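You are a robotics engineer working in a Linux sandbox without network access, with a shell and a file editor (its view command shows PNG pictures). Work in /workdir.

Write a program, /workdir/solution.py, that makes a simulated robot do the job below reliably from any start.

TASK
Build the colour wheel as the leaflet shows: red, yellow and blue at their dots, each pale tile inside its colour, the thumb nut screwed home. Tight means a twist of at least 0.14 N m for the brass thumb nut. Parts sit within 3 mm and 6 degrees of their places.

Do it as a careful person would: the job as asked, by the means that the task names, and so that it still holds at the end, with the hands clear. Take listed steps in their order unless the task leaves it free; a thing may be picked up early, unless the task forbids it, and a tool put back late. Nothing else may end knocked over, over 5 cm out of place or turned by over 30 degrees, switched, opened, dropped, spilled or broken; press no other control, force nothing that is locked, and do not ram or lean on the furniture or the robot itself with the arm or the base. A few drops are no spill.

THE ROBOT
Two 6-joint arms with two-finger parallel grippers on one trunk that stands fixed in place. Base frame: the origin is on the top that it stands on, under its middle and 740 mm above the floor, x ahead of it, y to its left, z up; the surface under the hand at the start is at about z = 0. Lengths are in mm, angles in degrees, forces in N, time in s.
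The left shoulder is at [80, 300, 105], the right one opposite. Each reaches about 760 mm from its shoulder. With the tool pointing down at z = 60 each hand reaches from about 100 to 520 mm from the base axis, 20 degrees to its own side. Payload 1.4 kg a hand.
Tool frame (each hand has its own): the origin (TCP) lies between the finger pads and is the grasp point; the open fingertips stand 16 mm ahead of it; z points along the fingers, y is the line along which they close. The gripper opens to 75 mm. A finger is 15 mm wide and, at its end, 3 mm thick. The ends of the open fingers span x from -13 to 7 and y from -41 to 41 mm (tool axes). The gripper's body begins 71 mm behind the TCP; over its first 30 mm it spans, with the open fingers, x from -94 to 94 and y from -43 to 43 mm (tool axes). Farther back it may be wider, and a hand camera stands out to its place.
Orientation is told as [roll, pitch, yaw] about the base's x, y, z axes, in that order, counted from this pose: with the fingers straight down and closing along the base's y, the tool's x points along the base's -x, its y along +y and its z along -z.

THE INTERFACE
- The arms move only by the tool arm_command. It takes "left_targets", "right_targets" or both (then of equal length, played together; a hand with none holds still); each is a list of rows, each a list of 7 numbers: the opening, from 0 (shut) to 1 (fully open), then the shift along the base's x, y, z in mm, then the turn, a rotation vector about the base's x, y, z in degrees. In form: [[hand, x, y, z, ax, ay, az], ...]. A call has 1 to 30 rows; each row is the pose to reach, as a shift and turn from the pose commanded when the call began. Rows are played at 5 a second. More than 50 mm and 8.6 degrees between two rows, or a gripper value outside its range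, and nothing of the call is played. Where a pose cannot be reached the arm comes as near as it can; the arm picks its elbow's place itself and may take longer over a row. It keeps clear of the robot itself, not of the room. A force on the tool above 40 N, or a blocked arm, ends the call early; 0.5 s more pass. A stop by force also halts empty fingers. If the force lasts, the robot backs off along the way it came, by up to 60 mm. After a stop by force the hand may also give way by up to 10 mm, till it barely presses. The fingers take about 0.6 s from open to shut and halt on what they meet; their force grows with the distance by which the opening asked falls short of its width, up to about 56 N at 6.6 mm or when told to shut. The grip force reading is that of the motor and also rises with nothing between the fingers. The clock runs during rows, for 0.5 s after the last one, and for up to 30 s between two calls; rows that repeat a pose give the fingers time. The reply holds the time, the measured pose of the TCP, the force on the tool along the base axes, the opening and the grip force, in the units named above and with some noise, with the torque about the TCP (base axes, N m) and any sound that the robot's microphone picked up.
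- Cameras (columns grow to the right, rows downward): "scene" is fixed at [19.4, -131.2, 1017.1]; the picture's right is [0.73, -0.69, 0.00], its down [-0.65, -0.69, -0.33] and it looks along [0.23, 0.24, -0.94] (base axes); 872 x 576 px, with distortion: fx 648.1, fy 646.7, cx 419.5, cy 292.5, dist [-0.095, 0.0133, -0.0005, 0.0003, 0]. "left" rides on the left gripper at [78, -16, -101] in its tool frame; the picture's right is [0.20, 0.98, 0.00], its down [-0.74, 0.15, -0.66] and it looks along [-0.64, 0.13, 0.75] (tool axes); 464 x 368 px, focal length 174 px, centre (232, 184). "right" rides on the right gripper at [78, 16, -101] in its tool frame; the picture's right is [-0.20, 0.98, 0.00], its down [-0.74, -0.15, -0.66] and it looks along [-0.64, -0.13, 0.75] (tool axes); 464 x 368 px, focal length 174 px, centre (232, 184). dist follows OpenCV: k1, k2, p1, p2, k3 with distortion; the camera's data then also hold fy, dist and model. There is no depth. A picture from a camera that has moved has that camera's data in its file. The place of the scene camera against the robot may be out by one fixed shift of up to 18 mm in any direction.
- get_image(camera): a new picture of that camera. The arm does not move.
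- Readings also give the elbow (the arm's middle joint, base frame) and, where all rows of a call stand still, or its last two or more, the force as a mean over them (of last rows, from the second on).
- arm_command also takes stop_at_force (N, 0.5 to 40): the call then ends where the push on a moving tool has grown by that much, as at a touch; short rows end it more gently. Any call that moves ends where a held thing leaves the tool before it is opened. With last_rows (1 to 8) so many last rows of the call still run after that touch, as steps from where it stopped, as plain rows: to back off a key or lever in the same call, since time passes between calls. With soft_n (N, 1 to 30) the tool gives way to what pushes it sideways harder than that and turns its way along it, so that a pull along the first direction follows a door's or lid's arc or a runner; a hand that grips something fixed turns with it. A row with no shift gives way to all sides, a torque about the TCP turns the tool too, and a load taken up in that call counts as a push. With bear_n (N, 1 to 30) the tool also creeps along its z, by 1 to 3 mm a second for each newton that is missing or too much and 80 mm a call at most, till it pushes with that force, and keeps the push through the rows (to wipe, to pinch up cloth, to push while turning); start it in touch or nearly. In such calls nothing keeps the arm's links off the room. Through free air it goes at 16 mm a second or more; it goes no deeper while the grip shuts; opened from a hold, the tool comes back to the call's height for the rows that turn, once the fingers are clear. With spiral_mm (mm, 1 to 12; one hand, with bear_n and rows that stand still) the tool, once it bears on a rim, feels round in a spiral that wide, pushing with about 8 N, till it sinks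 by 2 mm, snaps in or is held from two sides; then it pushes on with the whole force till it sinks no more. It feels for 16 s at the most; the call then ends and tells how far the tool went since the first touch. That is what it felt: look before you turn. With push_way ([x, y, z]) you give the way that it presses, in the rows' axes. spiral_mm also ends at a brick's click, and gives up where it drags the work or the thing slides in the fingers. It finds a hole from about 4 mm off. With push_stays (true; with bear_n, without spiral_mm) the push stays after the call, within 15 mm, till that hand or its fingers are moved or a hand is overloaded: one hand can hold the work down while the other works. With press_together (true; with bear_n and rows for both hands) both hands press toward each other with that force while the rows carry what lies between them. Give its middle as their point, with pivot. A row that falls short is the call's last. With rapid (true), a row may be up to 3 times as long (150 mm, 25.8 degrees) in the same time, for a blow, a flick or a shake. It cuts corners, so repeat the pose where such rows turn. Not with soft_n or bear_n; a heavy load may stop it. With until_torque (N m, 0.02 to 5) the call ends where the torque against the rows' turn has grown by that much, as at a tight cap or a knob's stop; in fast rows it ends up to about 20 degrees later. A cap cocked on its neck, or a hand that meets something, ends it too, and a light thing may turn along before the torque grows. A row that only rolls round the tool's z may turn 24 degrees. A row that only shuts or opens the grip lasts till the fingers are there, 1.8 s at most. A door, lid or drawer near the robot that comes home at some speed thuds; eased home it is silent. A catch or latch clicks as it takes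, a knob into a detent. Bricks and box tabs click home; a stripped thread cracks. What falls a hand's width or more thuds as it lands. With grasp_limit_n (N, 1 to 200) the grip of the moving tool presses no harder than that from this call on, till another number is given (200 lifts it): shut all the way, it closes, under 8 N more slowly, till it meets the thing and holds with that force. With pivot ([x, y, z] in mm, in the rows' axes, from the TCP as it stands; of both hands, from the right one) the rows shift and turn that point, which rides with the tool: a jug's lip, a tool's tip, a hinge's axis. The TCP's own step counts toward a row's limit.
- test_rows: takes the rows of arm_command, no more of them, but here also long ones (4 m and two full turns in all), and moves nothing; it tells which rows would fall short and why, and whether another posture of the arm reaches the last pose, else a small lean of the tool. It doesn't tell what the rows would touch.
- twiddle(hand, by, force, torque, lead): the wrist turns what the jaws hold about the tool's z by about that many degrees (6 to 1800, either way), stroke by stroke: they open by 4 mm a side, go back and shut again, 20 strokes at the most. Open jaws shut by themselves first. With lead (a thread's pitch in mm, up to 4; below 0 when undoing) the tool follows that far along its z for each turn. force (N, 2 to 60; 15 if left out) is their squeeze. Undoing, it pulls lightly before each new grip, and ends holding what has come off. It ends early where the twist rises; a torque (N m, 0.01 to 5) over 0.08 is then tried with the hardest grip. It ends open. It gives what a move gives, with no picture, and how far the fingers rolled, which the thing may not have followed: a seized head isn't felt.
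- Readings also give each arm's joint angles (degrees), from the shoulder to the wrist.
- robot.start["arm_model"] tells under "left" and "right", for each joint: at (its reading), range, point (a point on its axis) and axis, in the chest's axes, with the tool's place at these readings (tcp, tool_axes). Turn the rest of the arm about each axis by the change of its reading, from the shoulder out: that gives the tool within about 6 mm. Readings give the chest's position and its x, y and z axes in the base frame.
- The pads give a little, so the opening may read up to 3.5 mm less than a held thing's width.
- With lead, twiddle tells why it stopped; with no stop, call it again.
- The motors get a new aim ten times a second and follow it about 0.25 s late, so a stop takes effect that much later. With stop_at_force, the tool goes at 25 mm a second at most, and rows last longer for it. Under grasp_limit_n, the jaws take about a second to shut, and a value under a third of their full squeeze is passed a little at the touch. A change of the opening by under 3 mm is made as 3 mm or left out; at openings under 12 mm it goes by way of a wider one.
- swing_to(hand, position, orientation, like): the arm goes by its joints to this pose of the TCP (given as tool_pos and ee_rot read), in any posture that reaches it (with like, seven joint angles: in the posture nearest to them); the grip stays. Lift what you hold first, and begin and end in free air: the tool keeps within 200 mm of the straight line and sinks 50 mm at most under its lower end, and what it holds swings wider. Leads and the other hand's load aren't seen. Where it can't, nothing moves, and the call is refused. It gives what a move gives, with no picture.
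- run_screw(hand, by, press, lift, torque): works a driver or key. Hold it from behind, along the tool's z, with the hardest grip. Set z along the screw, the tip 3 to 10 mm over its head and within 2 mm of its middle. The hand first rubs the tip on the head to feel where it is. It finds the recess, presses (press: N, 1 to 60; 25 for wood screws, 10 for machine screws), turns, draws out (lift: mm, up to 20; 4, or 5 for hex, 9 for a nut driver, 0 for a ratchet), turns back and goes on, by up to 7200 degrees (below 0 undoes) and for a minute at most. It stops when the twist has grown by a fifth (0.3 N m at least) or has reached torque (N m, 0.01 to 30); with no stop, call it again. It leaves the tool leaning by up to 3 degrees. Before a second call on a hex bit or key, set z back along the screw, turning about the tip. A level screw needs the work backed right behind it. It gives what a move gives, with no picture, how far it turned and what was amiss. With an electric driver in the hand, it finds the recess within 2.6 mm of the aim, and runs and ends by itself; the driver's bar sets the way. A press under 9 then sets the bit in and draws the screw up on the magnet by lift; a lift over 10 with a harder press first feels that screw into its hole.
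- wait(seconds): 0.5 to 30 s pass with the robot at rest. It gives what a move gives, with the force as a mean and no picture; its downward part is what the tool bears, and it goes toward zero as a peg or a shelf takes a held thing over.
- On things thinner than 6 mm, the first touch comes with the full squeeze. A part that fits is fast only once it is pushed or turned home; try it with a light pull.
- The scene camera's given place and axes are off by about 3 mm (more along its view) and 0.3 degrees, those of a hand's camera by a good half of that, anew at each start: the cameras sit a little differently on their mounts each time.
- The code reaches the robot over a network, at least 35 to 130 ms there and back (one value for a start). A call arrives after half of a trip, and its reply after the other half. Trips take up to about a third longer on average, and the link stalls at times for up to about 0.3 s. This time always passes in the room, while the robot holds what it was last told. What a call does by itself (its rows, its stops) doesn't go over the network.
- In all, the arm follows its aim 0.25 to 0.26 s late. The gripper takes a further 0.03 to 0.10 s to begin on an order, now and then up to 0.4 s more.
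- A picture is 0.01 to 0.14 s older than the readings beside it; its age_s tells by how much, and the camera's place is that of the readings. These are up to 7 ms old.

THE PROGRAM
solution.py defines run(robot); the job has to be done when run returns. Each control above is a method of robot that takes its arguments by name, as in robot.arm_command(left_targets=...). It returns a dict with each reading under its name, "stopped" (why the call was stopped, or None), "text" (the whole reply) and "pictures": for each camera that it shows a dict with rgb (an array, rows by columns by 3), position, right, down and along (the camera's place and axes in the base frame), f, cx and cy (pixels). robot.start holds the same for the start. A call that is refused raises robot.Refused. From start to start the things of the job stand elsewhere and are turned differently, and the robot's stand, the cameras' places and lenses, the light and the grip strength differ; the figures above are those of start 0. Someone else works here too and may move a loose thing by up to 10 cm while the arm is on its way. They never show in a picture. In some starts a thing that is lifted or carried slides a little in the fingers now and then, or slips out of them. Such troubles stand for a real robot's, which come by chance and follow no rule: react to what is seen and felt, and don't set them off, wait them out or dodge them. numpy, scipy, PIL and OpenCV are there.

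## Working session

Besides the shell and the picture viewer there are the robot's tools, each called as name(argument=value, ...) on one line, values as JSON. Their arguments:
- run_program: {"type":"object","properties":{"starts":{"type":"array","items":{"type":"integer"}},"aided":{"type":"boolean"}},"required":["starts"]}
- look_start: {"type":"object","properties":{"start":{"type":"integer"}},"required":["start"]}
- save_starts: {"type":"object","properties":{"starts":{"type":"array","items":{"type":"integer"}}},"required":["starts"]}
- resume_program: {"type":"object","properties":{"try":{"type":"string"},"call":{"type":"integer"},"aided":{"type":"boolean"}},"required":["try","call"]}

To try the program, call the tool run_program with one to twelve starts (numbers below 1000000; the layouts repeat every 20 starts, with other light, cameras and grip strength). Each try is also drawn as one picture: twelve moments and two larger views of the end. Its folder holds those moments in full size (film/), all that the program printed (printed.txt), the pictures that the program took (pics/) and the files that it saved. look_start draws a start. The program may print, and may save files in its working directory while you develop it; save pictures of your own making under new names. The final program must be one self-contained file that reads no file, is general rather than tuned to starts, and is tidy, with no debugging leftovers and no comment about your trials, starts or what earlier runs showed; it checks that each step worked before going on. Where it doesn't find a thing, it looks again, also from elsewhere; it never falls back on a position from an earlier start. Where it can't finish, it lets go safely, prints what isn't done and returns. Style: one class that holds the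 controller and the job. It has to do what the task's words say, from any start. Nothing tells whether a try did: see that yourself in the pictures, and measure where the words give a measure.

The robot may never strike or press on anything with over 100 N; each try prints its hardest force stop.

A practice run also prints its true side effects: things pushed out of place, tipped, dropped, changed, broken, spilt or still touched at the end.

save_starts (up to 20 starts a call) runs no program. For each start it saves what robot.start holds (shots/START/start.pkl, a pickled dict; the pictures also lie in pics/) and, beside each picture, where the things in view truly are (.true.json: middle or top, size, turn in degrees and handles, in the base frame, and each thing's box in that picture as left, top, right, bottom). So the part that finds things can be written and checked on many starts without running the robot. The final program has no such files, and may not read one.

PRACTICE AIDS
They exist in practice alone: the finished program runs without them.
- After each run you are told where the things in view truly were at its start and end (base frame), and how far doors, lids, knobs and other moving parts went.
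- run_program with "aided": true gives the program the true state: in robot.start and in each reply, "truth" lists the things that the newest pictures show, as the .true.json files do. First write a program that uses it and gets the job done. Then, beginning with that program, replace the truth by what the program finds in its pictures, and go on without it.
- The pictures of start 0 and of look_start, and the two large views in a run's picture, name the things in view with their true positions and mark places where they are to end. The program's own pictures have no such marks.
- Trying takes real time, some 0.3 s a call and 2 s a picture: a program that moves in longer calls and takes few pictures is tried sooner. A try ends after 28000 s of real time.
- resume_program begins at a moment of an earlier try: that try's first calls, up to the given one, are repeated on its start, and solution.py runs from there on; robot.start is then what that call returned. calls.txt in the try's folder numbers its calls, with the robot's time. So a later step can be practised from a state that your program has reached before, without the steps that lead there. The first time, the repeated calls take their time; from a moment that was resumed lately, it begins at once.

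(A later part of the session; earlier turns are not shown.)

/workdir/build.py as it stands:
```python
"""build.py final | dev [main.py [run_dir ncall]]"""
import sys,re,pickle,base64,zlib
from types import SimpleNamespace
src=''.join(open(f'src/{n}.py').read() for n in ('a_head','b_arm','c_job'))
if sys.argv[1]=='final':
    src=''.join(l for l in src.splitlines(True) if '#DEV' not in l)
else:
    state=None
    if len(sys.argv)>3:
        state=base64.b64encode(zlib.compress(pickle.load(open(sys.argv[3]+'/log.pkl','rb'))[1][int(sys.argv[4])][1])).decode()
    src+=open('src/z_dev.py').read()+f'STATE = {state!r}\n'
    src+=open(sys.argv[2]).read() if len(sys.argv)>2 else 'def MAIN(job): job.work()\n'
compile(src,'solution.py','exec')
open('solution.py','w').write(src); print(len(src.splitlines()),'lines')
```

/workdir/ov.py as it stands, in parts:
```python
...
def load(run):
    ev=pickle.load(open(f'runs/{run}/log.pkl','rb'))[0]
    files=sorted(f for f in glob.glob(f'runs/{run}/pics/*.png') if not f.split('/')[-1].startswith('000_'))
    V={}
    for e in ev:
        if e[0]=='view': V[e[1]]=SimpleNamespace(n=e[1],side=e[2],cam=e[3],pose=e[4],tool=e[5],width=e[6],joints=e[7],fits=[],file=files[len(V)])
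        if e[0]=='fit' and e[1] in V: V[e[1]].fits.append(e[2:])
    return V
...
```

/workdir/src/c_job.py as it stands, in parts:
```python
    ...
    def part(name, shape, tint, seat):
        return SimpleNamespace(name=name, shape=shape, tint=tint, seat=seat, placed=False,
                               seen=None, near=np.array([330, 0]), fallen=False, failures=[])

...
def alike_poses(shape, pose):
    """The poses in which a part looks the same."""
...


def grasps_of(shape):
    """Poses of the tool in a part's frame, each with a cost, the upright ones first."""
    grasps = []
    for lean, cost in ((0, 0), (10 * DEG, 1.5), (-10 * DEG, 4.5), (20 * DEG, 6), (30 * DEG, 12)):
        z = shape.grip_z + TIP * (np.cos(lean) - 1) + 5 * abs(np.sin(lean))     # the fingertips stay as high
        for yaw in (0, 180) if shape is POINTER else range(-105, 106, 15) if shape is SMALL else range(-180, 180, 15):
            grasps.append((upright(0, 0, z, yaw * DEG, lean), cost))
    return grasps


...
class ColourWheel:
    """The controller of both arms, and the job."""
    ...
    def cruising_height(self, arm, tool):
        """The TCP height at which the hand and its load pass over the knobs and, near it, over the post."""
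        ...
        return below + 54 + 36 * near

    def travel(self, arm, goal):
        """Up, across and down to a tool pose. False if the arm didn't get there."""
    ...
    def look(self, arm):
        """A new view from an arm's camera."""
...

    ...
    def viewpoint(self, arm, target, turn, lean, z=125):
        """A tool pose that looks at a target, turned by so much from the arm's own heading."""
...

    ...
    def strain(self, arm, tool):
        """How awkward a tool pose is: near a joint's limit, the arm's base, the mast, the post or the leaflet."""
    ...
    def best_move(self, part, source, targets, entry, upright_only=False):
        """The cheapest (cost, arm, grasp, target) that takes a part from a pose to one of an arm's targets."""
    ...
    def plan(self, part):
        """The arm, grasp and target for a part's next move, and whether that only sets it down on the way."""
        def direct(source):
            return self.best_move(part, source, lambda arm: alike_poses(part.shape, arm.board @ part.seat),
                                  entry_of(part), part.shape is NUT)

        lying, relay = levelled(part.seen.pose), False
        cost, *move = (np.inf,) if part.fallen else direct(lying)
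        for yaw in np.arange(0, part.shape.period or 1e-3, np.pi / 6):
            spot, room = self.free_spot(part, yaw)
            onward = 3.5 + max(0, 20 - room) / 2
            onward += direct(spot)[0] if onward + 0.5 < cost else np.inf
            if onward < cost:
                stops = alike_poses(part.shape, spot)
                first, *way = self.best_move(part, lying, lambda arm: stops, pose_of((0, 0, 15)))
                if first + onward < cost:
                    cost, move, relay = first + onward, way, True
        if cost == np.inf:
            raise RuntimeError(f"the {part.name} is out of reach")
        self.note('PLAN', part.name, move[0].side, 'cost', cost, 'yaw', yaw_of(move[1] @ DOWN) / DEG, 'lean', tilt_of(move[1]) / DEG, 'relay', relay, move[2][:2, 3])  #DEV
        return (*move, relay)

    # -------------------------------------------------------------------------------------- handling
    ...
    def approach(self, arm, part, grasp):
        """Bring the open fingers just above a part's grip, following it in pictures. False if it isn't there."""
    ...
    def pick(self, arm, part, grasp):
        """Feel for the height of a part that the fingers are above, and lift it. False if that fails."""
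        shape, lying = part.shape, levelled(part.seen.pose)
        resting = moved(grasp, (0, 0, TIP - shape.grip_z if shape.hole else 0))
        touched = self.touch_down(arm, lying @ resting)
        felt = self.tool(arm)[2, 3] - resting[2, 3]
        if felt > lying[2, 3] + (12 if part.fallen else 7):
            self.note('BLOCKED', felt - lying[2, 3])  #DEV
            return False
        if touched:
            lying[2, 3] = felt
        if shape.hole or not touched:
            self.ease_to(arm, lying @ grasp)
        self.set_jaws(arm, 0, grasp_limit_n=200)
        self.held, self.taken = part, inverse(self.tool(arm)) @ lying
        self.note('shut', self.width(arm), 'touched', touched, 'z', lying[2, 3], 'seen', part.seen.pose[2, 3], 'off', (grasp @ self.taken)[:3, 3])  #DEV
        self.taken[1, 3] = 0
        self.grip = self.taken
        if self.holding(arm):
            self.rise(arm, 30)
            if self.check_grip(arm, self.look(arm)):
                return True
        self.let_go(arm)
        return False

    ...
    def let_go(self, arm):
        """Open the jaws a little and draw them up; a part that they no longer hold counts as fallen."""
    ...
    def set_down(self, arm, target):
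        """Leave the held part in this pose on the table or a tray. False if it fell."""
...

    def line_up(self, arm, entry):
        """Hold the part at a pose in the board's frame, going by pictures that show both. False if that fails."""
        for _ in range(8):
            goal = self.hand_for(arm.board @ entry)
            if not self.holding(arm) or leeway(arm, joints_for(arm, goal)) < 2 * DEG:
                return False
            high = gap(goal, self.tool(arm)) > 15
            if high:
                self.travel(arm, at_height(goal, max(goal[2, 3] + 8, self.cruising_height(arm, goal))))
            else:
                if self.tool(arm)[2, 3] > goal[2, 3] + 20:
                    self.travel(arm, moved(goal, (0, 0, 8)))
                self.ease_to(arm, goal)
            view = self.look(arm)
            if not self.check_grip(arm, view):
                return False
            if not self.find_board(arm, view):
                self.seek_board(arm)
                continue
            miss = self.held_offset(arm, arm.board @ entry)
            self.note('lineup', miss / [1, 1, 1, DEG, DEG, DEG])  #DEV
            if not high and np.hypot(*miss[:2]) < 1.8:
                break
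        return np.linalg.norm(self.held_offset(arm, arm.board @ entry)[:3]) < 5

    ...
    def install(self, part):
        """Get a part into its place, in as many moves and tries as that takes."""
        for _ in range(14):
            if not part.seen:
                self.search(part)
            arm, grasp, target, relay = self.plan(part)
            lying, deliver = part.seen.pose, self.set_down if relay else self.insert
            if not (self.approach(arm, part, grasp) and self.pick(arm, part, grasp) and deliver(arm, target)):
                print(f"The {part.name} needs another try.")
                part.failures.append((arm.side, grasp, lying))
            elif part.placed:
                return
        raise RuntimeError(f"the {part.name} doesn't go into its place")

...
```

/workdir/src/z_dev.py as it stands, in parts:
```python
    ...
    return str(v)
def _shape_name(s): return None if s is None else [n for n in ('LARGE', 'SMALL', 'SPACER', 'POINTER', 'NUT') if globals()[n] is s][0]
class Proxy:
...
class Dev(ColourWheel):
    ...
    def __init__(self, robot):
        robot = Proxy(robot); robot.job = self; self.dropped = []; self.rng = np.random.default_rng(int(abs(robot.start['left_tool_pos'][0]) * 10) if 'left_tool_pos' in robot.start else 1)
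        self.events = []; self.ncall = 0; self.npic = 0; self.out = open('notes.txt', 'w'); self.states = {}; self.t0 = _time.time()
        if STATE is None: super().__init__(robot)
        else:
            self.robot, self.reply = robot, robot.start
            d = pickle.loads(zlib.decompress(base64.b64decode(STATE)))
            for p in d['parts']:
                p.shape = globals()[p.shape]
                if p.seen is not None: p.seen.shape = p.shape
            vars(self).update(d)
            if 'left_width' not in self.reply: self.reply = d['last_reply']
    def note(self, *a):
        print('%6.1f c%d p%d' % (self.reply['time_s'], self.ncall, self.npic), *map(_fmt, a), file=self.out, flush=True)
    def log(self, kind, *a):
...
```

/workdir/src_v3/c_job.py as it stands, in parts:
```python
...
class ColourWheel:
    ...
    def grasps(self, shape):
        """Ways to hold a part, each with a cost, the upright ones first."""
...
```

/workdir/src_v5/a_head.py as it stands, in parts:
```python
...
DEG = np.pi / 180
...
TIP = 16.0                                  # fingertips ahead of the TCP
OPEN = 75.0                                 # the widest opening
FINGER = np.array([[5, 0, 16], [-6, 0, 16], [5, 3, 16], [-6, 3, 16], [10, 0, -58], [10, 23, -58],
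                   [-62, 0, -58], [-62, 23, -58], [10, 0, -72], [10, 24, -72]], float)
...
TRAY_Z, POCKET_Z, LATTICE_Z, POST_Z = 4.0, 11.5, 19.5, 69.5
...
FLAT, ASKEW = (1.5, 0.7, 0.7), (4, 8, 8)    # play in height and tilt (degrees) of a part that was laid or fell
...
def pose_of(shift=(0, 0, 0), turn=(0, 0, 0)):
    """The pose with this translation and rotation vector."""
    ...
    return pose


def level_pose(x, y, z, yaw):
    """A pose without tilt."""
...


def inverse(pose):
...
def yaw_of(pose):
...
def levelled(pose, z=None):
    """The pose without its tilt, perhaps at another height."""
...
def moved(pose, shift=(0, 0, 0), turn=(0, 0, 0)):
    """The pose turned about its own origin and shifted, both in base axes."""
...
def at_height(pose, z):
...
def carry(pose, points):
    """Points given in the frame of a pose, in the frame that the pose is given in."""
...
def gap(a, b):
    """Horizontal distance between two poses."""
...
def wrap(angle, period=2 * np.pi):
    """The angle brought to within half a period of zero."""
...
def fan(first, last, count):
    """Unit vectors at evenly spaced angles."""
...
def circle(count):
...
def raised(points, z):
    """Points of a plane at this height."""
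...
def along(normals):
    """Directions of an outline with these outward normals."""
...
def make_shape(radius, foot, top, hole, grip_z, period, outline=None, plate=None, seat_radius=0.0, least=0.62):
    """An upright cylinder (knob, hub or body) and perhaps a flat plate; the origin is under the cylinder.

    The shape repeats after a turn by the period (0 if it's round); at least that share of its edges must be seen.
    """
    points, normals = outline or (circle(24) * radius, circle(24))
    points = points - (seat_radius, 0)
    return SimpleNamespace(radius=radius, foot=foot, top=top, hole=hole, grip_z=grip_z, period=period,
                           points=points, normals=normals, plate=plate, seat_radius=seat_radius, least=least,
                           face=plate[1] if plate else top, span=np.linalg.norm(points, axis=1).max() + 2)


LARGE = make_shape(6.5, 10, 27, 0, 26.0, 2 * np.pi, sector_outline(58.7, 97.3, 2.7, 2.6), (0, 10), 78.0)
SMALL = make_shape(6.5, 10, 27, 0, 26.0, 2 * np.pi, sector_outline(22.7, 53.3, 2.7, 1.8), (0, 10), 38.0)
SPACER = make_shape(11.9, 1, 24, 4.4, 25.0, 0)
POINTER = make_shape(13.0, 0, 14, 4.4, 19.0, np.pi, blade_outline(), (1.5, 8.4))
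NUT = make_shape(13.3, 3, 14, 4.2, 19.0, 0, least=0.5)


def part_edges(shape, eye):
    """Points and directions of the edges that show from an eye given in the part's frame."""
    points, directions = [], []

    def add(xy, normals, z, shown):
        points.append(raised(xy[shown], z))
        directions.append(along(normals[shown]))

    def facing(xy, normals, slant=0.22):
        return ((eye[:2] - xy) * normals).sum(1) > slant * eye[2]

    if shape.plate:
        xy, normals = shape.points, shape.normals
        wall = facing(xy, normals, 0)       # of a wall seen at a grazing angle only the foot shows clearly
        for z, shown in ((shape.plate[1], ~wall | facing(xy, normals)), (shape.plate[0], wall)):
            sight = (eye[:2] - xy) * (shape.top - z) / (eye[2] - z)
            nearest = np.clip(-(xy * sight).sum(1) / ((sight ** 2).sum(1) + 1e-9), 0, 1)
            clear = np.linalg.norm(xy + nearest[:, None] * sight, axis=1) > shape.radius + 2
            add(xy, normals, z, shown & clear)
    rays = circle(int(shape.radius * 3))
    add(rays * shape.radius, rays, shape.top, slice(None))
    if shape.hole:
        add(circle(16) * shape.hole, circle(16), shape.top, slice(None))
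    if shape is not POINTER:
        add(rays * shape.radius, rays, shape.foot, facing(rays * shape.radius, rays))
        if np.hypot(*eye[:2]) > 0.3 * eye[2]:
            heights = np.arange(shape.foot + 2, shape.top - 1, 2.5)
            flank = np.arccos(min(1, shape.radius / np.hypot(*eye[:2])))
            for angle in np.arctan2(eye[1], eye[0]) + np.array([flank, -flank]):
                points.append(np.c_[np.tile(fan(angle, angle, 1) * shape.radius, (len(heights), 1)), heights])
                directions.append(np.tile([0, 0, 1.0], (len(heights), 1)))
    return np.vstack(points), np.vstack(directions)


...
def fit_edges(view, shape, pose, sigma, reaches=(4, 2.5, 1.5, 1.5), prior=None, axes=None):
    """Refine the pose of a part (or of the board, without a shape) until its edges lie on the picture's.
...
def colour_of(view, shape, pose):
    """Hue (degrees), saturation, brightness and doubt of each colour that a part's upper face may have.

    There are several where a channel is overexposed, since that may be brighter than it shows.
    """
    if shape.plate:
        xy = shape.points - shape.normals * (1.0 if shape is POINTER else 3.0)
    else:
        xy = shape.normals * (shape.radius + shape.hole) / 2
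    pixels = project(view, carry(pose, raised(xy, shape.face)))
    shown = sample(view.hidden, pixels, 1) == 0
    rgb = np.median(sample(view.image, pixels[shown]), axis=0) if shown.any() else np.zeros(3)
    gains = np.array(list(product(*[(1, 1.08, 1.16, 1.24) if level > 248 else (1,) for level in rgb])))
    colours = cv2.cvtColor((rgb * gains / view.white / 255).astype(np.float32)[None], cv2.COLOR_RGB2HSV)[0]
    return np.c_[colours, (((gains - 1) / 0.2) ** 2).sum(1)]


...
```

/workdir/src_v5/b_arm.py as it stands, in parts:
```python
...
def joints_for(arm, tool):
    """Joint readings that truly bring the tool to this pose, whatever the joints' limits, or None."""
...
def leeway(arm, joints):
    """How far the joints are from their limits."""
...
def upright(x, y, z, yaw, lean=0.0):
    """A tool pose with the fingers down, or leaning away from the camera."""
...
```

```bash
cd /workdir && cp -r src src_v6 && ls shots | head -50 && python3 - <<'E'
import json,glob
f=sorted(glob.glob('shots/0/pics/*scene.true.json'))[0]
T=json.load(open(f))
T=T.get('things',T) if isinstance(T,dict) else T
for t in T: print({k:v for k,v in t.items() if k in('name','centre','size','yaw','foot_top_z')})
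E
cat ov.py; cat sm.py; cat tmp/sheet.py
```

```text
0
1
10
11
12
13
14
15
16
17
18
19
2
3
4
5
6
7
8
9
{'name': 'colour wheel board', 'centre': [374.0, 117.0, 34.0], 'size': [232.0, 232.0, 69.0], 'yaw': -89.0, 'foot_top_z': [0.0, 69.0]}
{'name': 'large red tile', 'centre': [356.0, -140.0, 18.0], 'size': [93.0, 46.0, 27.0], 'yaw': -86.0, 'foot_top_z': [4.0, 31.0]}
{'name': 'large orange tile', 'centre': [454.0, 431.0, 18.0], 'size': [93.0, 46.0, 27.0], 'yaw': -102.0, 'foot_top_z': [4.0, 31.0]}
{'name': 'large yellow tile', 'centre': [273.0, 431.0, 18.0], 'size': [93.0, 46.0, 27.0], 'yaw': 80.0, 'foot_top_z': [4.0, 31.0]}
{'name': 'large green tile', 'centre': [258.0, -132.0, 18.0], 'size': [93.0, 46.0, 27.0], 'yaw': -100.0, 'foot_top_z': [4.0, 31.0]}
{'name': 'large blue tile', 'centre': [360.0, 427.0, 18.0], 'size': [93.0, 46.0, 27.0], 'yaw': -76.0, 'foot_top_z': [4.0, 31.0]}
{'name': 'large purple tile', 'centre': [456.0, -149.0, 18.0], 'size': [93.0, 46.0, 27.0], 'yaw': 92.0, 'foot_top_z': [4.0, 31.0]}
{'name': 'small pale red tile', 'centre': [266.0, 311.0, 18.0], 'size': [49.0, 33.0, 27.0], 'yaw': -60.0, 'foot_top_z': [4.0, 31.0]}
{'name': 'small pale orange tile', 'centre': [319.0, -233.0, 18.0], 'size': [49.0, 33.0, 27.0], 'yaw': 1.0, 'foot_top_z': [4.0, 31.0]}
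{'name': 'small pale yellow tile', 'centre': [389.0, -236.0, 18.0], 'size': [49.0, 33.0, 27.0], 'yaw': -174.0, 'foot_top_z': [4.0, 31.0]}
{'name': 'small pale green tile', 'centre': [399.0, 314.0, 18.0], 'size': [49.0, 33.0, 27.0], 'yaw': -110.0, 'foot_top_z': [4.0, 31.0]}
{'name': 'small pale blue tile', 'centre': [249.0, -227.0, 18.0], 'size': [49.0, 33.0, 27.0], 'yaw': -24.0, 'foot_top_z': [4.0, 31.0]}
{'name': 'small pale purple tile', 'centre': [334.0, 310.0, 18.0], 'size': [49.0, 33.0, 27.0], 'yaw': 70.0, 'foot_top_z': [4.0, 31.0]}
{'name': 'wooden spacer', 'centre': [468.0, 310.0, 16.0], 'size': [24.0, 24.0, 24.0], 'yaw': -90.0, 'foot_top_z': [4.0, 28.0]}
{'name': 'black pointer', 'centre': [300.0, -288.0, 11.0], 'size': [26.0, 144.0, 14.0], 'yaw': -94.0, 'foot_top_z': [4.0, 18.0]}
{'name': 'brass thumb nut', 'centre': [448.0, -279.0, 11.0], 'size': [28.0, 28.0, 14.0], 'yaw': 86.0, 'foot_top_z': [4.0, 18.0]}
"""ov.py run pic... : overlay the logged fits, enlarged"""
import sys,pickle,glob
exec(open('src/a_head.py').read()+open('src/b_arm.py').read())
np.set_printoptions(precision=2,suppress=True,linewidth=190)
def load(run):
    ev=pickle.load(open(f'runs/{run}/log.pkl','rb'))[0]
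    files=sorted(f for f in glob.glob(f'runs/{run}/pics/*.png') if not f.split('/')[-1].startswith('000_'))
    V={}
    for e in ev:
        if e[0]=='view': V[e[1]]=SimpleNamespace(n=e[1],side=e[2],cam=e[3],pose=e[4],tool=e[5],width=e[6],joints=e[7],fits=[],file=files[len(V)])
        if e[0]=='fit' and e[1] in V: V[e[1]].fits.append(e[2:])
    return V
def rgb(v): return cv2.imread(v.file)[...,::-1].copy()
def view_of(v): return make_view(dict(v.cam,rgb=rgb(v)),v.pose,v.tool,v.width+1,v.cam.get('white',np.ones(3)))
def draw(v,fits=None,box=(120,70,350,240),s=3,mark=True):
    view=view_of(v); im=cv2.resize(rgb(v),None,fx=s,fy=s,interpolation=cv2.INTER_CUBIC)
    for f in (v.fits if fits is None else fits) if mark else []:
        P=part_edges(globals()[f[0]],carry(inverse(f[1]),v.pose[:3,3]))[0] if f[0] else BOARD_EDGES[0]
        u=project(view,carry(f[1],P)); u=u[sample(view.hidden,u,1)==0]
        for p in (u+.5)*s-.5: cv2.circle(im,tuple(np.round(p*8).astype(int)),9,(0,255,255) if f[0] else (255,0,255),-1,cv2.LINE_AA,3)
    im=im[box[1]*s:box[3]*s,box[0]*s:box[2]*s].copy(); cv2.putText(im,str(v.n),(5,22),0,.8,(255,0,0),2); return im
def sheet(ims,cols=2,name='tmp/a.png'):
    ims=ims+[ims[0]*0]*(-len(ims)%cols)
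    cv2.imwrite(name,np.vstack([np.hstack(ims[k:k+cols]) for k in range(0,len(ims),cols)])[...,::-1])
if __name__=='__main__':
    V=load(sys.argv[1]); full='-f' in sys.argv; raw='-r' in sys.argv
    N=[int(a) for a in sys.argv[2:] if a[0]!='-']
    sheet([draw(V[n],box=(0,0,464,270),s=1,mark=not raw) if full else draw(V[n],mark=not raw) for n in N],3 if full else 2)
"""sm.py run-prefix : summary of the logs"""
import sys,glob,re,numpy as np
for d in sorted(glob.glob(f'runs/{sys.argv[1]}*')):
    L=open(d+'/notes.txt').read().splitlines()
    nums=lambda l:[float(x) for x in re.findall(r'-?\d+\.\d+',l[l.index('['):])]
    T=[(l,nums(l)) for l in L if 'TIPPED' in l]
    print('==',d,L[-1][:40],'tips',len(T),'z',' '.join('%.1f'%n[2] for l,n in T))
    for l,n in T:
        if n[2]>2: print('  ',l[:130])
    for l in L:
        if re.search(r'SEARCH|LOST|STOPPED|relay True|TEXT|NUT tight|SLID|FAIL|Error|MOVED|PUT BACK|SEEK|DROP|SHIFT|NOT SEATED|BLOCKED|SWAP|NO APP',l): print('  ',l[:170])
    sh=lambda k:[float(l.split(k+' ')[1].split()[0]) for l in L if ' '+k+' ' in l and re.search(r'p\d+ '+k+' ',l)]
    print('   min shares: refit %.2f grip %.2f board %.2f'%tuple(min(sh(k)+[1]) for k in('refit','grip','board')),'lineups',sum('lineup' in l for l in L),'plans',sum('PLAN' in l for l in L),'board count',min([int(l.split('board ')[1].split()[1]) for l in L if re.search(r'p\d+ board ',l)]+[999]))
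import sys,glob,os
from PIL import Image, ImageDraw
run,a,b=sys.argv[1],int(sys.argv[2]),int(sys.argv[3])
box=tuple(map(int,sys.argv[4].split(','))) if len(sys.argv)>4 else (116,80,348,230)
fs=[f for f in sorted(glob.glob(f'runs/{run}/pics/*.png')) if a<=int(os.path.basename(f).split('_')[0])<=b and 'scene' not in f]
W=348;H=int(W*(box[3]-box[1])/(box[2]-box[0]));C=4
sheet=Image.new('RGB',(W*C,H*((len(fs)+C-1)//C)))
for k,f in enumerate(fs):
    im=Image.open(f).convert('RGB').crop(box).resize((W,H),Image.BICUBIC)
    ImageDraw.Draw(im).text((4,4),os.path.basename(f)[:-4],fill=(255,0,0))
    sheet.paste(im,((k%C)*W,(k//C)*H))
sheet.save(sys.argv[5] if len(sys.argv)>5 else 'tmp/a.png')
```

```bash
cd /workdir && cat > tmp/t6.py <<'E'
import json,glob,pickle,time
exec(open('src/a_head.py').read()+open('src/b_arm.py').read()+''.join(l for l in open('src/c_job.py') if '#DEV' not in l))
np.set_printoptions(precision=1,suppress=True)
for s in range(20):
    T=json.load(open(sorted(glob.glob(f'shots/{s}/pics/*scene.true.json'))[0])); T=T.get('things',T) if isinstance(T,dict) else T
    st=pickle.load(open(f'shots/{s}/start.pkl','rb'))
    job=ColourWheel(SimpleNamespace(start=st))
    b=[t for t in T if 'board' in t['name']][0]['centre']
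    homes=np.array([t['centre'][:2] for t in T if any(k in t['name'] for k in('tile','spacer','pointer','nut'))])
    job.far=sorted(homes[:,0])[-2]+45
    out=[]
    for arm in job.arms:
        arm.board=level_pose(b[0],b[1],LATTICE_Z,0)
        h=homes[(homes[:,1]-b[1])*arm.sign>0]
        mid=(h.min(0)+h.max(0))/2
        best=[]
        for dx in (-40,0,40):
          for yaw in np.arange(-180,180,5):
            L=level_pose(mid[0]+dx,mid[1],TRAY_Z,yaw*DEG)
            g=[upright(0,0,z,0,lean*DEG)@pose_of((0,0,4-TIP)) for z,lean in((7.5,-35),(13,42))]
            c=sum(job.strain(arm,L@x) for x in g)
            best.append((c,dx,yaw,min(leeway(arm,joints_for(arm,L@x)) for x in g)/DEG))
        best.sort()
        ok=[b_ for b_ in best if b_[0]<np.inf]
        out.append(f"{arm.side} n{len(h)} mid {mid} span {np.ptp(h,axis=0)} db {np.hypot(*(mid-b[:2])):.0f} ok {len(ok)} best c {best[0][0]:.1f} dx {best[0][1]} yaw {best[0][2]} lee {best[0][3]:.1f}")
    print(s,b[:2],'\n   '+'\n   '.join(out))
E
python3 tmp/t6.py
```

```text
0 [374.0, 117.0] 
   left n7 mid [367.  370.5] span [202. 121.] db 254 ok 50 best c 0.2 dx -40 yaw -60 lee 19.9
   right n8 mid [ 352.5 -210. ] span [207. 156.] db 328 ok 53 best c 0.2 dx -40 yaw -55 lee 20.4
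1 [339.0, -5.0] 
   left n7 mid [340.  267.5] span [204. 151.] db 273 ok 65 best c 0.2 dx -40 yaw 60 lee 18.7
   right n8 mid [ 341. -298.] span [212. 164.] db 293 ok 64 best c 0.2 dx -40 yaw 70 lee 19.6
2 [253.0, 106.0] 
   left n7 mid [295. 366.] span [202. 122.] db 263 ok 70 best c 0.2 dx -40 yaw -45 lee 19.4
   right n8 mid [ 302.5 -215.5] span [215. 167.] db 325 ok 77 best c 0.2 dx -40 yaw 90 lee 20.0
3 [335.0, -5.0] 
   left n7 mid [355.  267.5] span [202. 125.] db 273 ok 56 best c 0.2 dx -40 yaw 65 lee 19.8
   right n8 mid [ 335. -295.] span [208. 160.] db 290 ok 72 best c 0.2 dx -40 yaw 70 lee 19.6
4 [349.0, 107.0] 
   left n7 mid [367.  370.5] span [202. 121.] db 264 ok 50 best c 0.2 dx -40 yaw -60 lee 19.9
   right n8 mid [ 349. -215.] span [204. 154.] db 322 ok 54 best c 0.2 dx -40 yaw 90 lee 18.8
5 [270.0, 17.0] 
   left n7 mid [317.  270.5] span [202. 121.] db 258 ok 74 best c 0.2 dx -40 yaw -75 lee 20.0
   right n8 mid [ 290.5 -299. ] span [203. 154.] db 317 ok 75 best c 0.2 dx -40 yaw 65 lee 20.6
6 [268.0, 48.0] 
   left n7 mid [317.  320.5] span [202. 121.] db 277 ok 74 best c 0.2 dx -40 yaw -60 lee 19.4
   right n8 mid [ 297. -263.] span [204. 154.] db 312 ok 71 best c 0.2 dx -40 yaw 75 lee 20.0
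7 [331.0, -102.0] 
   left n7 mid [354.5 169.5] span [201. 129.] db 273 ok 46 best c 0.2 dx -40 yaw -100 lee 18.0
   right n8 mid [ 352. -405.] span [204. 154.] db 304 ok 48 best c 0.2 dx -40 yaw 50 lee 18.9
8 [323.0, 88.0] 
   left n7 mid [351.5 346. ] span [201. 132.] db 260 ok 57 best c 0.2 dx -40 yaw -60 lee 19.0
   right n8 mid [ 366. -196.] span [202. 152.] db 287 ok 48 best c 0.2 dx -40 yaw 95 lee 18.4
9 [358.0, -6.0] 
   left n7 mid [349. 260.] span [202. 124.] db 266 ok 58 best c 0.2 dx -40 yaw -80 lee 19.5
   right n8 mid [ 339.  -291.5] span [208. 157.] db 286 ok 67 best c 0.2 dx -40 yaw 70 lee 19.0
10 [313.0, 4.0] 
   left n7 mid [367.  270.5] span [202. 121.] db 272 ok 51 best c 0.2 dx -40 yaw -80 lee 19.8
   right n8 mid [ 348.5 -311.5] span [207. 157.] db 317 ok 59 best c 0.2 dx -40 yaw -75 lee 20.5
11 [351.0, -52.0] 
   left n7 mid [356. 212.] span [202. 124.] db 264 ok 51 best c 0.2 dx -40 yaw 55 lee 19.8
   right n8 mid [ 350.5 -358.5] span [203. 153.] db 307 ok 56 best c 0.2 dx -40 yaw -85 lee 19.6
12 [362.0, 59.0] 
   left n7 mid [361. 322.] span [202. 130.] db 263 ok 55 best c 0.2 dx -40 yaw 75 lee 18.4
   right n8 mid [ 364.  -236.5] span [202. 153.] db 296 ok 51 best c 0.2 dx -40 yaw -60 lee 19.5
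13 [343.0, -2.0] 
   left n7 mid [356.  269.5] span [202. 131.] db 272 ok 55 best c 0.2 dx -40 yaw 65 lee 19.5
   right n8 mid [ 353.  -318.5] span [202. 153.] db 317 ok 57 best c 0.2 dx -40 yaw -75 lee 19.3
14 [294.0, -2.0] 
   left n8 mid [317.  270.5] span [202. 121.] db 273 ok 75 best c 0.2 dx -40 yaw -75 lee 19.9
   right n7 mid [ 297.  -299.5] span [202. 151.] db 298 ok 73 best c 0.2 dx -40 yaw 65 lee 20.2
15 [374.0, 45.0] 
   left n7 mid [340. 310.] span [202. 122.] db 267 ok 66 best c 0.2 dx -40 yaw 70 lee 18.8
   right n8 mid [ 355.  -258.5] span [208. 159.] db 304 ok 56 best c 0.2 dx -40 yaw 80 lee 19.1
16 [298.0, 50.0] 
   left n7 mid [346. 327.] span [202. 126.] db 281 ok 61 best c 0.2 dx -40 yaw 75 lee 18.8
   right n8 mid [ 341. -250.] span [204. 154.] db 303 ok 63 best c 0.2 dx -40 yaw 80 lee 18.7
17 [250.0, 53.0] 
   left n8 mid [298.5 304.5] span [201. 123.] db 256 ok 72 best c 0.2 dx -40 yaw 65 lee 19.8
   right n7 mid [ 294.5 -244.5] span [197. 157.] db 301 ok 72 best c 0.2 dx -40 yaw 80 lee 19.8
18 [309.0, 3.0] 
   left n7 mid [342.  264.5] span [202. 123.] db 264 ok 62 best c 0.2 dx -40 yaw 60 lee 18.8
   right n8 mid [ 353.5 -318. ] span [213. 164.] db 324 ok 57 best c 0.2 dx -40 yaw -75 lee 19.4
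19 [305.0, 2.0] 
   left n7 mid [354.  269.5] span [192. 125.] db 272 ok 56 best c 0.2 dx -40 yaw 65 lee 19.7
   right n8 mid [ 366. -296.] span [202. 152.] db 304 ok 52 best c 0.2 dx -40 yaw -70 lee 18.5
```

```bash
cd /workdir && python3 - <<'E'
import re
p='src/a_head.py'; s=open(p).read()
s=s.replace('''                           points=points, normals=normals, plate=plate, seat_radius=seat_radius, least=least,
                           face=plate[1] if plate else top, span=np.linalg.norm(points, axis=1).max() + 2)
''','''                           points=points, normals=normals, plate=plate, seat_radius=seat_radius, least=least,
                           face=plate[1] if plate else top, span=np.linalg.norm(points, axis=1).max() + 2, lie=None)


def make_posture(before, lie, **changes):
    """The shape of the nut a quarter turn before another one; lie is the upright nut's frame in its own."""
    return SimpleNamespace(**{**vars(NUT), "foot": 0, "lie": lie, "turned": before, **changes})
''')
s=s.replace('''NUT = make_shape(13.3, 3, 14, 4.2, 19.0, 0, least=0.5)


def part_edges(shape, eye):
    """Points and directions of the edges that show from an eye given in the part's frame."""
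    points, directions = [], []
''','''NUT = make_shape(13.3, 3, 14, 4.2, 19.0, 0, least=0.5)
ON_EDGE = make_posture(NUT, pose_of((-9, 0, 13.5), (0, np.pi / 2, 0)), top=27, face=13.5, grip_z=23.0, pivot_z=13.5,
                       period=2 * np.pi, points=circle(24) * (8, 13.3))
OVERTURNED = make_posture(ON_EDGE, pose_of((0, 0, 14), (0, np.pi, 0)), face=10, grip_z=18.0, pivot_z=7.5)


def flanks(radius, heights, eye):
    """Points on the two lines that bound an upright cylinder as seen from the eye."""
    half = np.arccos(min(1, radius / np.hypot(*eye[:2])))
    rays = fan(-half, half, 2) @ level_pose(0, 0, 0, np.arctan2(eye[1], eye[0]))[:2, :2].T
    return np.vstack([raised(rays * radius, z) for z in heights])


def nut_edges(eye):
    """Points and directions of the edges of the nut's rim, boss and bore that show from an eye on any side."""
    rings = [(circle(count), radius, z) for count, radius, z in
             ((40, 13.3, 14), (40, 13.3, 4), (28, 9, 0), (16, 4.2, 14), (16, 4.2, 0))]
    sides = flanks(13.3, (6, 8, 10, 12), eye)
    points = np.vstack([raised(rays * radius, z) for rays, radius, z in rings] + [sides])
    directions = np.vstack([along(rays) for rays, _, _ in rings] + [np.tile([0, 0, 1.0], (len(sides), 1))])
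    sight = (eye - points) / np.linalg.norm(eye - points, axis=1, keepdims=True)
    x, y, z = (points + sight * np.arange(1, 28)[:, None, None]).T
    shown = ~((np.hypot(x, y) < np.where(z > 4.2, 13, 8.7)) & (abs(z - 7) < 6.8)).any(1)
    return points[shown], directions[shown]


def part_edges(shape, eye):
    """Points and directions of the edges that show from an eye given in the part's frame."""
    if shape.lie is not None:
        points, directions = nut_edges(carry(inverse(shape.lie), eye))
        return carry(shape.lie, points), directions @ shape.lie[:3, :3].T
    points, directions = [], []
''')
s=s.replace('''            heights = np.arange(shape.foot + 2, shape.top - 1, 2.5)
            flank = np.arccos(min(1, shape.radius / np.hypot(*eye[:2])))
            for angle in np.arctan2(eye[1], eye[0]) + np.array([flank, -flank]):
                points.append(np.c_[np.tile(fan(angle, angle, 1) * shape.radius, (len(heights), 1)), heights])
                directions.append(np.tile([0, 0, 1.0], (len(heights), 1)))
''','''            points.append(flanks(shape.radius, np.arange(shape.foot + 2, shape.top - 1, 2.5), eye))
            directions.append(np.tile([0, 0, 1.0], (len(points[-1]), 1)))
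''')
s=s.replace("xy = shape.normals * (shape.radius + shape.hole) / 2","xy = shape.points * (1 + shape.hole / shape.radius) / 2")
open(p,'w').write(s)
p='src/z_dev.py'; s=open(p).read()
s=s.replace("('LARGE', 'SMALL', 'SPACER', 'POINTER', 'NUT')","('LARGE', 'SMALL', 'SPACER', 'POINTER', 'NUT', 'ON_EDGE', 'OVERTURNED')")
s=s.replace("            vars(self).update(d)\n","            vars(self).update(d)\n            self.dropped = []\n")
open(p,'w').write(s)
E
grep -n "CHECKPOINT" runs/019_start3001/notes.txt | tail -3; tail -60 runs/019_start3001/notes.txt | cut -c1-200 | head -40; ls runs/020_start3001 runs/025_start12000; cat exp_nut.py | head -60
```

```text
381: 785.7 c347 p119 CHECKPOINT nut on
427:1003.9 c433 p131 CHECKPOINT tighten
490:1088.8 c498 p132 CHECKPOINT tighten
1026.3 c451 p131 nut turned 72.08 26.70 [-3.70 -2.50 7.50] [0.06 -0.03 0.06] [0.86 0.49 -0.47]
1027.5 c452 p131 nut turned 68.58 26.70 [-2.20 -1.00 8.70] [-0.02 -0.03 0.06] [0.85 0.56 -0.36]
1028.7 c453 p131 nut turned 65.48 26.90 [-2.90 -2.10 7.40] [-0.03 -0.08 0.05] [0.95 0.36 -0.36]
1029.9 c454 p131 nut turned 62.08 26.90 [-1.90 -1.20 7.20] [-0.05 0.08 0.06] [0.96 0.44 -0.27]
1031.1 c455 p131 nut turned 58.28 26.90 [0.10 0.20 9.20] [-0.03 0.02 0.07] [0.95 0.29 -0.26]
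1032.3 c456 p131 nut turned 54.68 26.90 [-2.50 -1.80 7.80] [0.01 -0.04 0.10] [1.05 0.30 -0.17]
1033.5 c457 p131 nut turned 51.38 26.90 [-0.70 0.20 8.70] [-0.02 -0.01 0.05] [0.96 0.08 -0.17]
1034.8 c458 p131 nut turned 47.58 26.70 [-2.20 -0.90 8.60] [-0.01 0.03 0.08] [0.99 0.02 0.03]
1036.0 c459 p131 nut turned 44.38 26.70 [-1.20 -0.30 7.50] [-0.03 -0.02 0.04] [0.94 0.02 0.03]
1037.2 c460 p131 nut turned 40.78 26.70 [-1.80 -3.10 6.90] [0.06 -0.01 0.08] [0.97 -0.04 0.13]
1038.4 c461 p131 nut turned 37.08 26.90 [-3.30 -2.80 6.00] [0.18 0.08 0.04] [0.88 0.06 0.23]
1039.6 c462 p131 nut turned 33.78 26.90 [2.60 2.90 10.60] [0.01 0.14 0.08] [0.94 0.14 0.23]
1040.8 c463 p131 nut turned 30.38 26.90 [-1.80 -1.50 7.60] [0.13 0.05 0.03] [0.85 -0.11 0.32]
1042.0 c464 p131 nut turned 27.18 26.90 [-3.40 -3.20 7.60] [0.18 0.03 0.01] [0.77 -0.21 0.42]
1043.3 c465 p131 nut turned 23.58 26.90 [1.70 1.20 9.90] [0.10 0.07 0.05] [0.75 -0.17 0.42]
1044.5 c466 p131 nut turned 19.88 26.90 [0.20 0.40 8.60] [0.13 0.02 0.02] [0.62 -0.38 0.52]
1045.7 c467 p131 nut turned 16.28 26.90 [2.10 2.40 9.70] [0.11 0.00 0.06] [0.60 -0.33 0.51]
1046.9 c468 p131 nut turned 12.78 26.90 [1.80 2.60 10.00] [-0.07 0.02 0.07] [0.47 -0.20 0.51]
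1048.1 c469 p131 nut turned 9.08 26.90 [-1.80 -1.00 6.90] [0.00 -0.03 0.06] [0.67 -0.01 0.70]
1049.3 c470 p131 nut turned 5.88 26.90 [0.80 0.20 9.30] [0.09 0.04 0.11] [0.39 -0.09 0.70]
1050.5 c471 p131 nut turned 2.28 26.90 [2.30 1.20 9.40] [0.18 0.05 0.06] [0.41 -0.02 0.70]
1051.8 c472 p131 nut turned -1.42 26.90 [-1.30 0.10 7.80] [0.00 -0.02 0.08] [0.35 -0.16 0.89]
1053.0 c473 p131 nut turned -4.42 26.90 [1.30 1.10 9.60] [0.14 -0.04 0.04] [0.37 -0.08 0.89]
1054.2 c474 p131 nut turned -8.32 26.90 [1.20 2.00 10.00] [-0.08 -0.04 0.04] [0.31 -0.11 0.98]
1055.4 c475 p131 nut turned -11.52 26.90 [0.50 1.60 9.00] [0.15 -0.07 0.06] [0.23 -0.11 0.98]
1056.6 c476 p131 nut turned -15.22 26.90 [1.50 1.70 9.20] [0.04 -0.06 0.06] [0.36 -0.17 1.27]
1057.8 c477 p131 nut turned -18.63 26.90 [1.70 2.30 8.80] [0.04 0.03 0.08] [0.32 -0.08 1.27]
1059.1 c478 p131 nut turned -22.13 26.90 [1.90 1.30 9.90] [-0.07 0.01 0.07] [0.31 -0.21 1.46]
1060.3 c479 p131 nut turned -25.43 26.90 [1.40 2.20 7.80] [0.03 0.03 0.04] [0.28 -0.10 1.45]
1061.5 c480 p131 nut turned -29.13 26.90 [1.60 1.80 9.70] [0.14 -0.11 0.07] [0.21 -0.08 1.55]
1062.7 c481 p131 nut turned -32.93 26.90 [2.40 2.90 10.20] [-0.06 0.02 0.07] [0.30 -0.03 1.54]
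1063.9 c482 p131 nut turned -35.93 26.90 [0.00 1.80 9.00] [0.07 -0.11 0.02] [0.18 -0.08 1.64]
1065.1 c483 p131 nut turned -39.73 26.90 [1.60 2.50 10.00] [-0.04 -0.06 0.07] [0.19 0.03 1.63]
1066.3 c484 p131 nut turned -43.33 26.90 [2.20 3.20 9.50] [-0.09 0.02 0.05] [0.30 -0.07 1.72]
1067.5 c485 p131 nut turned -46.73 26.90 [1.20 1.60 9.20] [-0.02 -0.02 0.06] [0.39 -0.03 1.72]
1068.8 c486 p131 nut turned -50.33 26.70 [2.30 3.00 9.90] [-0.06 0.03 0.08] [0.21 0.02 1.81]
1070.0 c487 p131 nut turned -53.73 26.70 [1.40 1.80 9.20] [-0.06 0.02 0.04] [0.22 -0.15 1.90]
1071.2 c488 p131 nut turned -57.03 26.70 [1.30 1.50 9.90] [0.06 -0.12 0.03] [0.12 0.00 1.90]
1072.4 c489 p131 nut turned -60.83 26.70 [1.60 2.40 9.20] [-0.06 0.01 0.03] [0.47 -0.19 1.89]
1073.6 c490 p131 nut turned -64.33 26.70 [-0.80 0.80 7.00] [-0.04 -0.03 0.11] [0.12 -0.41 2.08]
runs/020_start3001:
calls.txt
film
film.png
pics
printed.txt
solution.py

runs/025_start12000:
calls.txt
film
film.png
pics
printed.txt
solution.py
def MAIN(job):
    job.held=job.parts[14]; arm=[a for a in job.arms if not a.parked][0]
    job.let_go(arm); job.screw_home()
```

```bash
cd /workdir && python3 - <<'E'
p='src/c_job.py'; s=open(p).read()
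def rep(a,b):
    global s
    assert s.count(a)==1,(s.count(a),a)
    s=s.replace(a,b)
rep('''        for yaw in (0, 180) if shape is POINTER else range(-105, 106, 15) if shape is SMALL else range(-180, 180, 15):
            grasps.append((upright(0, 0, z, yaw * DEG, lean), cost))
    return grasps
''','''        grasps += [(upright(0, 0, z, yaw * DEG, lean), cost) for yaw in yaws]
    return grasps


def turning_hands(shape):
    """The tool's poses, in the frame of a nut that isn't upright, before and after it is turned toward upright."""
    return [upright(0, 0, z, 0, lean * DEG) @ pose_of((0, 0, 4 - TIP)) for z, lean in ((shape.pivot_z, -35), (13, 42))]
''')
rep('''    grasps = []
    for lean, cost''','''    grasps, yaws = [], range(-105, 106, 15) if shape is SMALL else range(-180, 180, 15)
    if shape is POINTER or shape is ON_EDGE:
        yaws = (0, 180)
    for lean, cost''')
rep('''        """The arm, grasp and target for a part's next move, and whether that only sets it down on the way."""
''','''        """The arm, grasp and target for a part's next move, and the step that ends it: in its place, or on the way."""
''')
rep('''        lying, relay = levelled(part.seen.pose), False
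''','''        if part.shape.lie is not None:
            return self.plan_turn(part)
        lying, deliver = levelled(part.seen.pose), self.insert
''')
rep('''cost, move, relay = first + onward, way, True''','''cost, move, deliver = first + onward, way, self.set_down''')
rep("""'relay', relay, move[2][:2, 3])  #DEV
        return (*move, relay)
""","""'relay', deliver == self.set_down, move[2][:2, 3])  #DEV
        return (*move, deliver)

    def plan_turn(self, nut):
        \"\"\"The same for a nut that isn't upright: to the middle of an emptied tray, or a quarter turn there.\"\"\"
        def strain(arm, pose):
            return self.strain(arm, pose @ first) + self.strain(arm, pose @ last)

        lying, (first, last), spots = levelled(nut.seen.pose), turning_hands(nut.shape), {}
        for arm in self.arms:
            x, y = np.mean([xy for xy in self.homes if arm.sign * (xy[1] - arm.board[1, 3]) > 0], axis=0)
            poses = [level_pose(x - 30, y, TRAY_Z, yaw * DEG) for yaw in range(0, 360, 10)]
            spots[arm.side] = [pose for pose in poses if strain(arm, pose) < 1]
            pose = min(alike_poses(nut.shape, lying), key=lambda pose: strain(arm, pose))
            if gap(pose, poses[0]) < 35 and strain(arm, pose) < 4:
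                self.note('PLAN turn', arm.side, _shape_name(nut.shape), strain(arm, pose), yaw_of(pose) / DEG)  #DEV
                nut.seen.pose = pose
                return arm, first, pose @ last @ inverse(first), self.turn_over
        cost, *move = self.best_move(nut, lying, lambda arm: spots[arm.side], pose_of((0, 0, 15)))
        if cost == np.inf:
            raise RuntimeError("the thumb nut is out of reach")
        self.note('PLAN to turn', move[0].side, _shape_name(nut.shape), cost, move[2][:2, 3], yaw_of(move[2]) / DEG)  #DEV
        return (*move, self.set_down)
""")
rep('''        resting = moved(grasp, (0, 0, TIP - shape.grip_z if shape.hole else 0))
''','''        resting = moved(grasp, (0, 0, -carry(grasp, FINGER)[:, 2].min() if shape.hole else 0))
''')
rep('''    def line_up(self, arm, entry):''','''    def turn_over(self, arm, target):
        """Set the nut down nearly a quarter turn on, from where it tips into its next posture. False if it fell."""
        nut, lying = self.held, self.held.seen.pose
        if self.set_down(arm, target):
            nut.shape = nut.seen.shape = nut.shape.turned
            nut.seen.pose = lying
        return not nut.fallen

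    def line_up(self, arm, entry):''')
rep('''            arm, grasp, target, relay = self.plan(part)
            lying, deliver = part.seen.pose, self.set_down if relay else self.insert
''','''            arm, grasp, target, deliver = self.plan(part)
            lying = part.seen.pose
''')
open(p,'w').write(s)
E
cat > tmp/g1.py <<'E'
def nut_truth(job):
    T = job.robot.truth or []
    T = T.get('things', []) if isinstance(T, dict) else T
    return next((t for t in T if 'nut' in t['name']), None)
def shots(job, arm, xy, n=5):
    t = None
    for k in range(n):
        d = job.rng.uniform(-70, 70, 2) if k else np.zeros(2)
        arm.opening = OPEN
        tool = job.viewpoint(arm, level_pose(xy[0] + 20 + d[0], xy[1] + d[1], 0, 0), 0, -8 * DEG, 90)
        job.travel(arm, at_height(tool, max(90, job.cruising_height(arm, tool))))
        view = job.look(arm); t = nut_truth(job) or t
        job.note('SHOT', str(t))
        if t and k == 0: xy = t['centre'][:2]; first = view
    return t, view
def set_from_truth(job, arm, nut, t):
    tilt = t['tilt'] if np.isscalar(t['tilt']) else np.linalg.norm(t['tilt'])
    shape = NUT if tilt < 45 else ON_EDGE if tilt < 135 else OVERTURNED
    x, y = t['centre'][:2]
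    tool = job.viewpoint(arm, level_pose(x - 20, y, 0, 0), 0, -8 * DEG, 75)
    job.travel(arm, tool); view = job.look(arm); job.note('SHOT', str(t))
    fits = [fit_edges(view, shape, level_pose(x + dx, y + dy, t['foot_top_z'][0], yaw * DEG), (8, 8, *FLAT, 15), (6, 4, 2.5, 1.5, 1.5))
            for yaw in (range(0, 360, 20) if shape is ON_EDGE else [0]) for dx in (-5, 0, 5) for dy in (-5, 0, 5)]
    fit = max(fits, key=share_of); fit.shape, fit.worth, fit.colours = shape, fit.share, [colour_of(view, shape, fit.pose)]
    job.log('fit', shape, fit); job.note('TRUTHFIT', _shape_name(shape), fit.share, fit.count, fit.pose[:3, 3], yaw_of(fit.pose) / DEG, fit.colours[0][0])
    nut.shape, nut.seen, nut.fallen = shape, fit, False
def step(job, nut):
    arm, grasp, target, deliver = job.plan(nut)
    ok = job.approach(arm, nut, grasp) and job.pick(arm, nut, grasp) and deliver(arm, target)
    job.note('STEP', ok, _shape_name(nut.shape))
    return arm
def MAIN(job):
    nut = job.parts[-1]; arm = job.arms[int(nut.seen.pose[1, 3] < job.arms[0].board[1, 3])]
    x, y = np.mean([xy for xy in job.homes if arm.sign * (xy[1] - arm.board[1, 3]) > 0], axis=0)
    shots(job, arm, nut.seen.pose[:2, 3], 3)
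    for rnd in range(7):
        if nut.shape is NUT:
            first, last = [upright(0, 0, z, 0, lean * DEG) @ pose_of((0, 0, 4 - TIP)) for z, lean in ((9, -35), (45, 70))]
            nut.seen.pose = min(alike_poses(NUT, levelled(nut.seen.pose)), key=lambda p: job.strain(arm, p @ first))
            spot = min(alike_poses(NUT, level_pose(x - 30, y, TRAY_Z, 0)), key=lambda p: job.strain(arm, p @ last) + abs(wrap(yaw_of(p) - yaw_of(nut.seen.pose))))
            if not (job.approach(arm, nut, first) and job.pick(arm, nut, first)): job.note('no pick')
            else:
                job.travel(arm, spot @ last); job.let_go(arm)
        else:
            step(job, nut)
        t, view = shots(job, arm, (x - 30, y), 4)
        if t is None: break
        set_from_truth(job, arm, nut, t)
E
python3 build.py dev tmp/g1.py runs/019_start3001 328; python3 -c "
import pickle
print({k:v[0] for k,v in pickle.load(open('runs/019_start3001/log.pkl','rb'))[1].items()})"; ls runs | grep 3001
```

```text
1603 lines
{48: 'before large blue tile', 66: 'before large yellow tile', 83: 'before large red tile', 103: 'before large purple tile', 125: 'before large green tile', 148: 'before large orange tile', 167: 'before pale blue tile', 188: 'before pale yellow tile', 206: 'before pale red tile', 224: 'before pale purple tile', 241: 'before pale green tile', 261: 'before pale orange tile', 285: 'before spacer', 307: 'before pointer', 328: 'before thumb nut', 347: 'nut on', 433: 'tighten', 498: 'tighten'}
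018_start3001
019_start3001
020_start3001
021_start3001
022_start3001
023_start3001
```

resume_program(try="019_start3001", call=328, aided=true)

```text
start 3001: the program ran to its end; ended at 1054 s after 166 calls; force stops 0; side effects: none; picture: runs/027_start3001/film.png
truly, at the start (base frame, mm): colour wheel board middle [339.0, -5.0, 34.0], turned -91.0 degrees; large red tile middle [333.0, -225.0, 18.0], turned -77.0 degrees; large orange tile middle [442.0, 314.0, 18.0], turned -111.0 degrees; large yellow tile middle [264.0, 343.0, 18.0], turned 71.0 degrees; large green tile middle [235.0, -233.0, 18.0], turned -91.0 degrees; large blue tile middle [349.0, 325.0, 18.0], turned -85.0 degrees; large purple tile middle [433.0, -216.0, 18.0], turned 101.0 degrees; small pale red tile middle [238.0, 226.0, 18.0], turned -69.0 degrees; small pale orange tile middle [312.0, -321.0, 18.0], turned 10.0 degrees; small pale yellow tile middle [382.0, -313.0, 18.0], turned -165.0 degrees; small pale green tile middle [370.0, 208.0, 18.0], turned -119.0 degrees; small pale blue tile middle [242.0, -328.0, 18.0], turned -15.0 degrees; small pale purple tile middle [305.0, 214.0, 18.0], turned 61.0 degrees; wooden spacer middle [437.0, 192.0, 16.0], turned -99.0 degrees; black pointer middle [303.0, -380.0, 11.0], turned -85.0 degrees; brass thumb nut middle [447.0, -346.0, 11.0], turned 95.0 degrees
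truly, at the end (base frame, mm): colour wheel board middle [339.0, -5.0, 34.0], turned -91.0 degrees; large red tile middle [413.0, -8.0, 25.0], turned -91.0 degrees; large orange tile middle [374.0, -71.0, 25.0], turned -152.0 degrees; large yellow tile middle [300.0, -69.0, 25.0], turned 149.0 degrees; large green tile middle [264.0, -4.0, 25.0], turned 88.0 degrees; large blue tile middle [303.0, 60.0, 25.0], turned 28.0 degrees; large purple tile middle [377.0, 58.0, 25.0], turned -32.0 degrees; small pale red tile middle [376.0, -6.0, 25.0], turned -91.0 degrees; small pale orange tile middle [357.0, -38.0, 25.0], turned -150.0 degrees; small pale yellow tile middle [319.0, -37.0, 25.0], turned 149.0 degrees; small pale green tile middle [301.0, -5.0, 25.0], turned 89.0 degrees; small pale blue tile middle [321.0, 27.0, 25.0], turned 28.0 degrees; small pale purple tile middle [358.0, 26.0, 25.0], turned -32.0 degrees; wooden spacer middle [339.0, -5.0, 31.0], turned -104.0 degrees; black pointer middle [338.0, -6.0, 50.0], turned -152.0 degrees; brass thumb nut middle [323.0, -277.0, 11.0], turned 139.0 degrees
The thumb nut isn't in the fingers.
time 1053.9 placed 14
```

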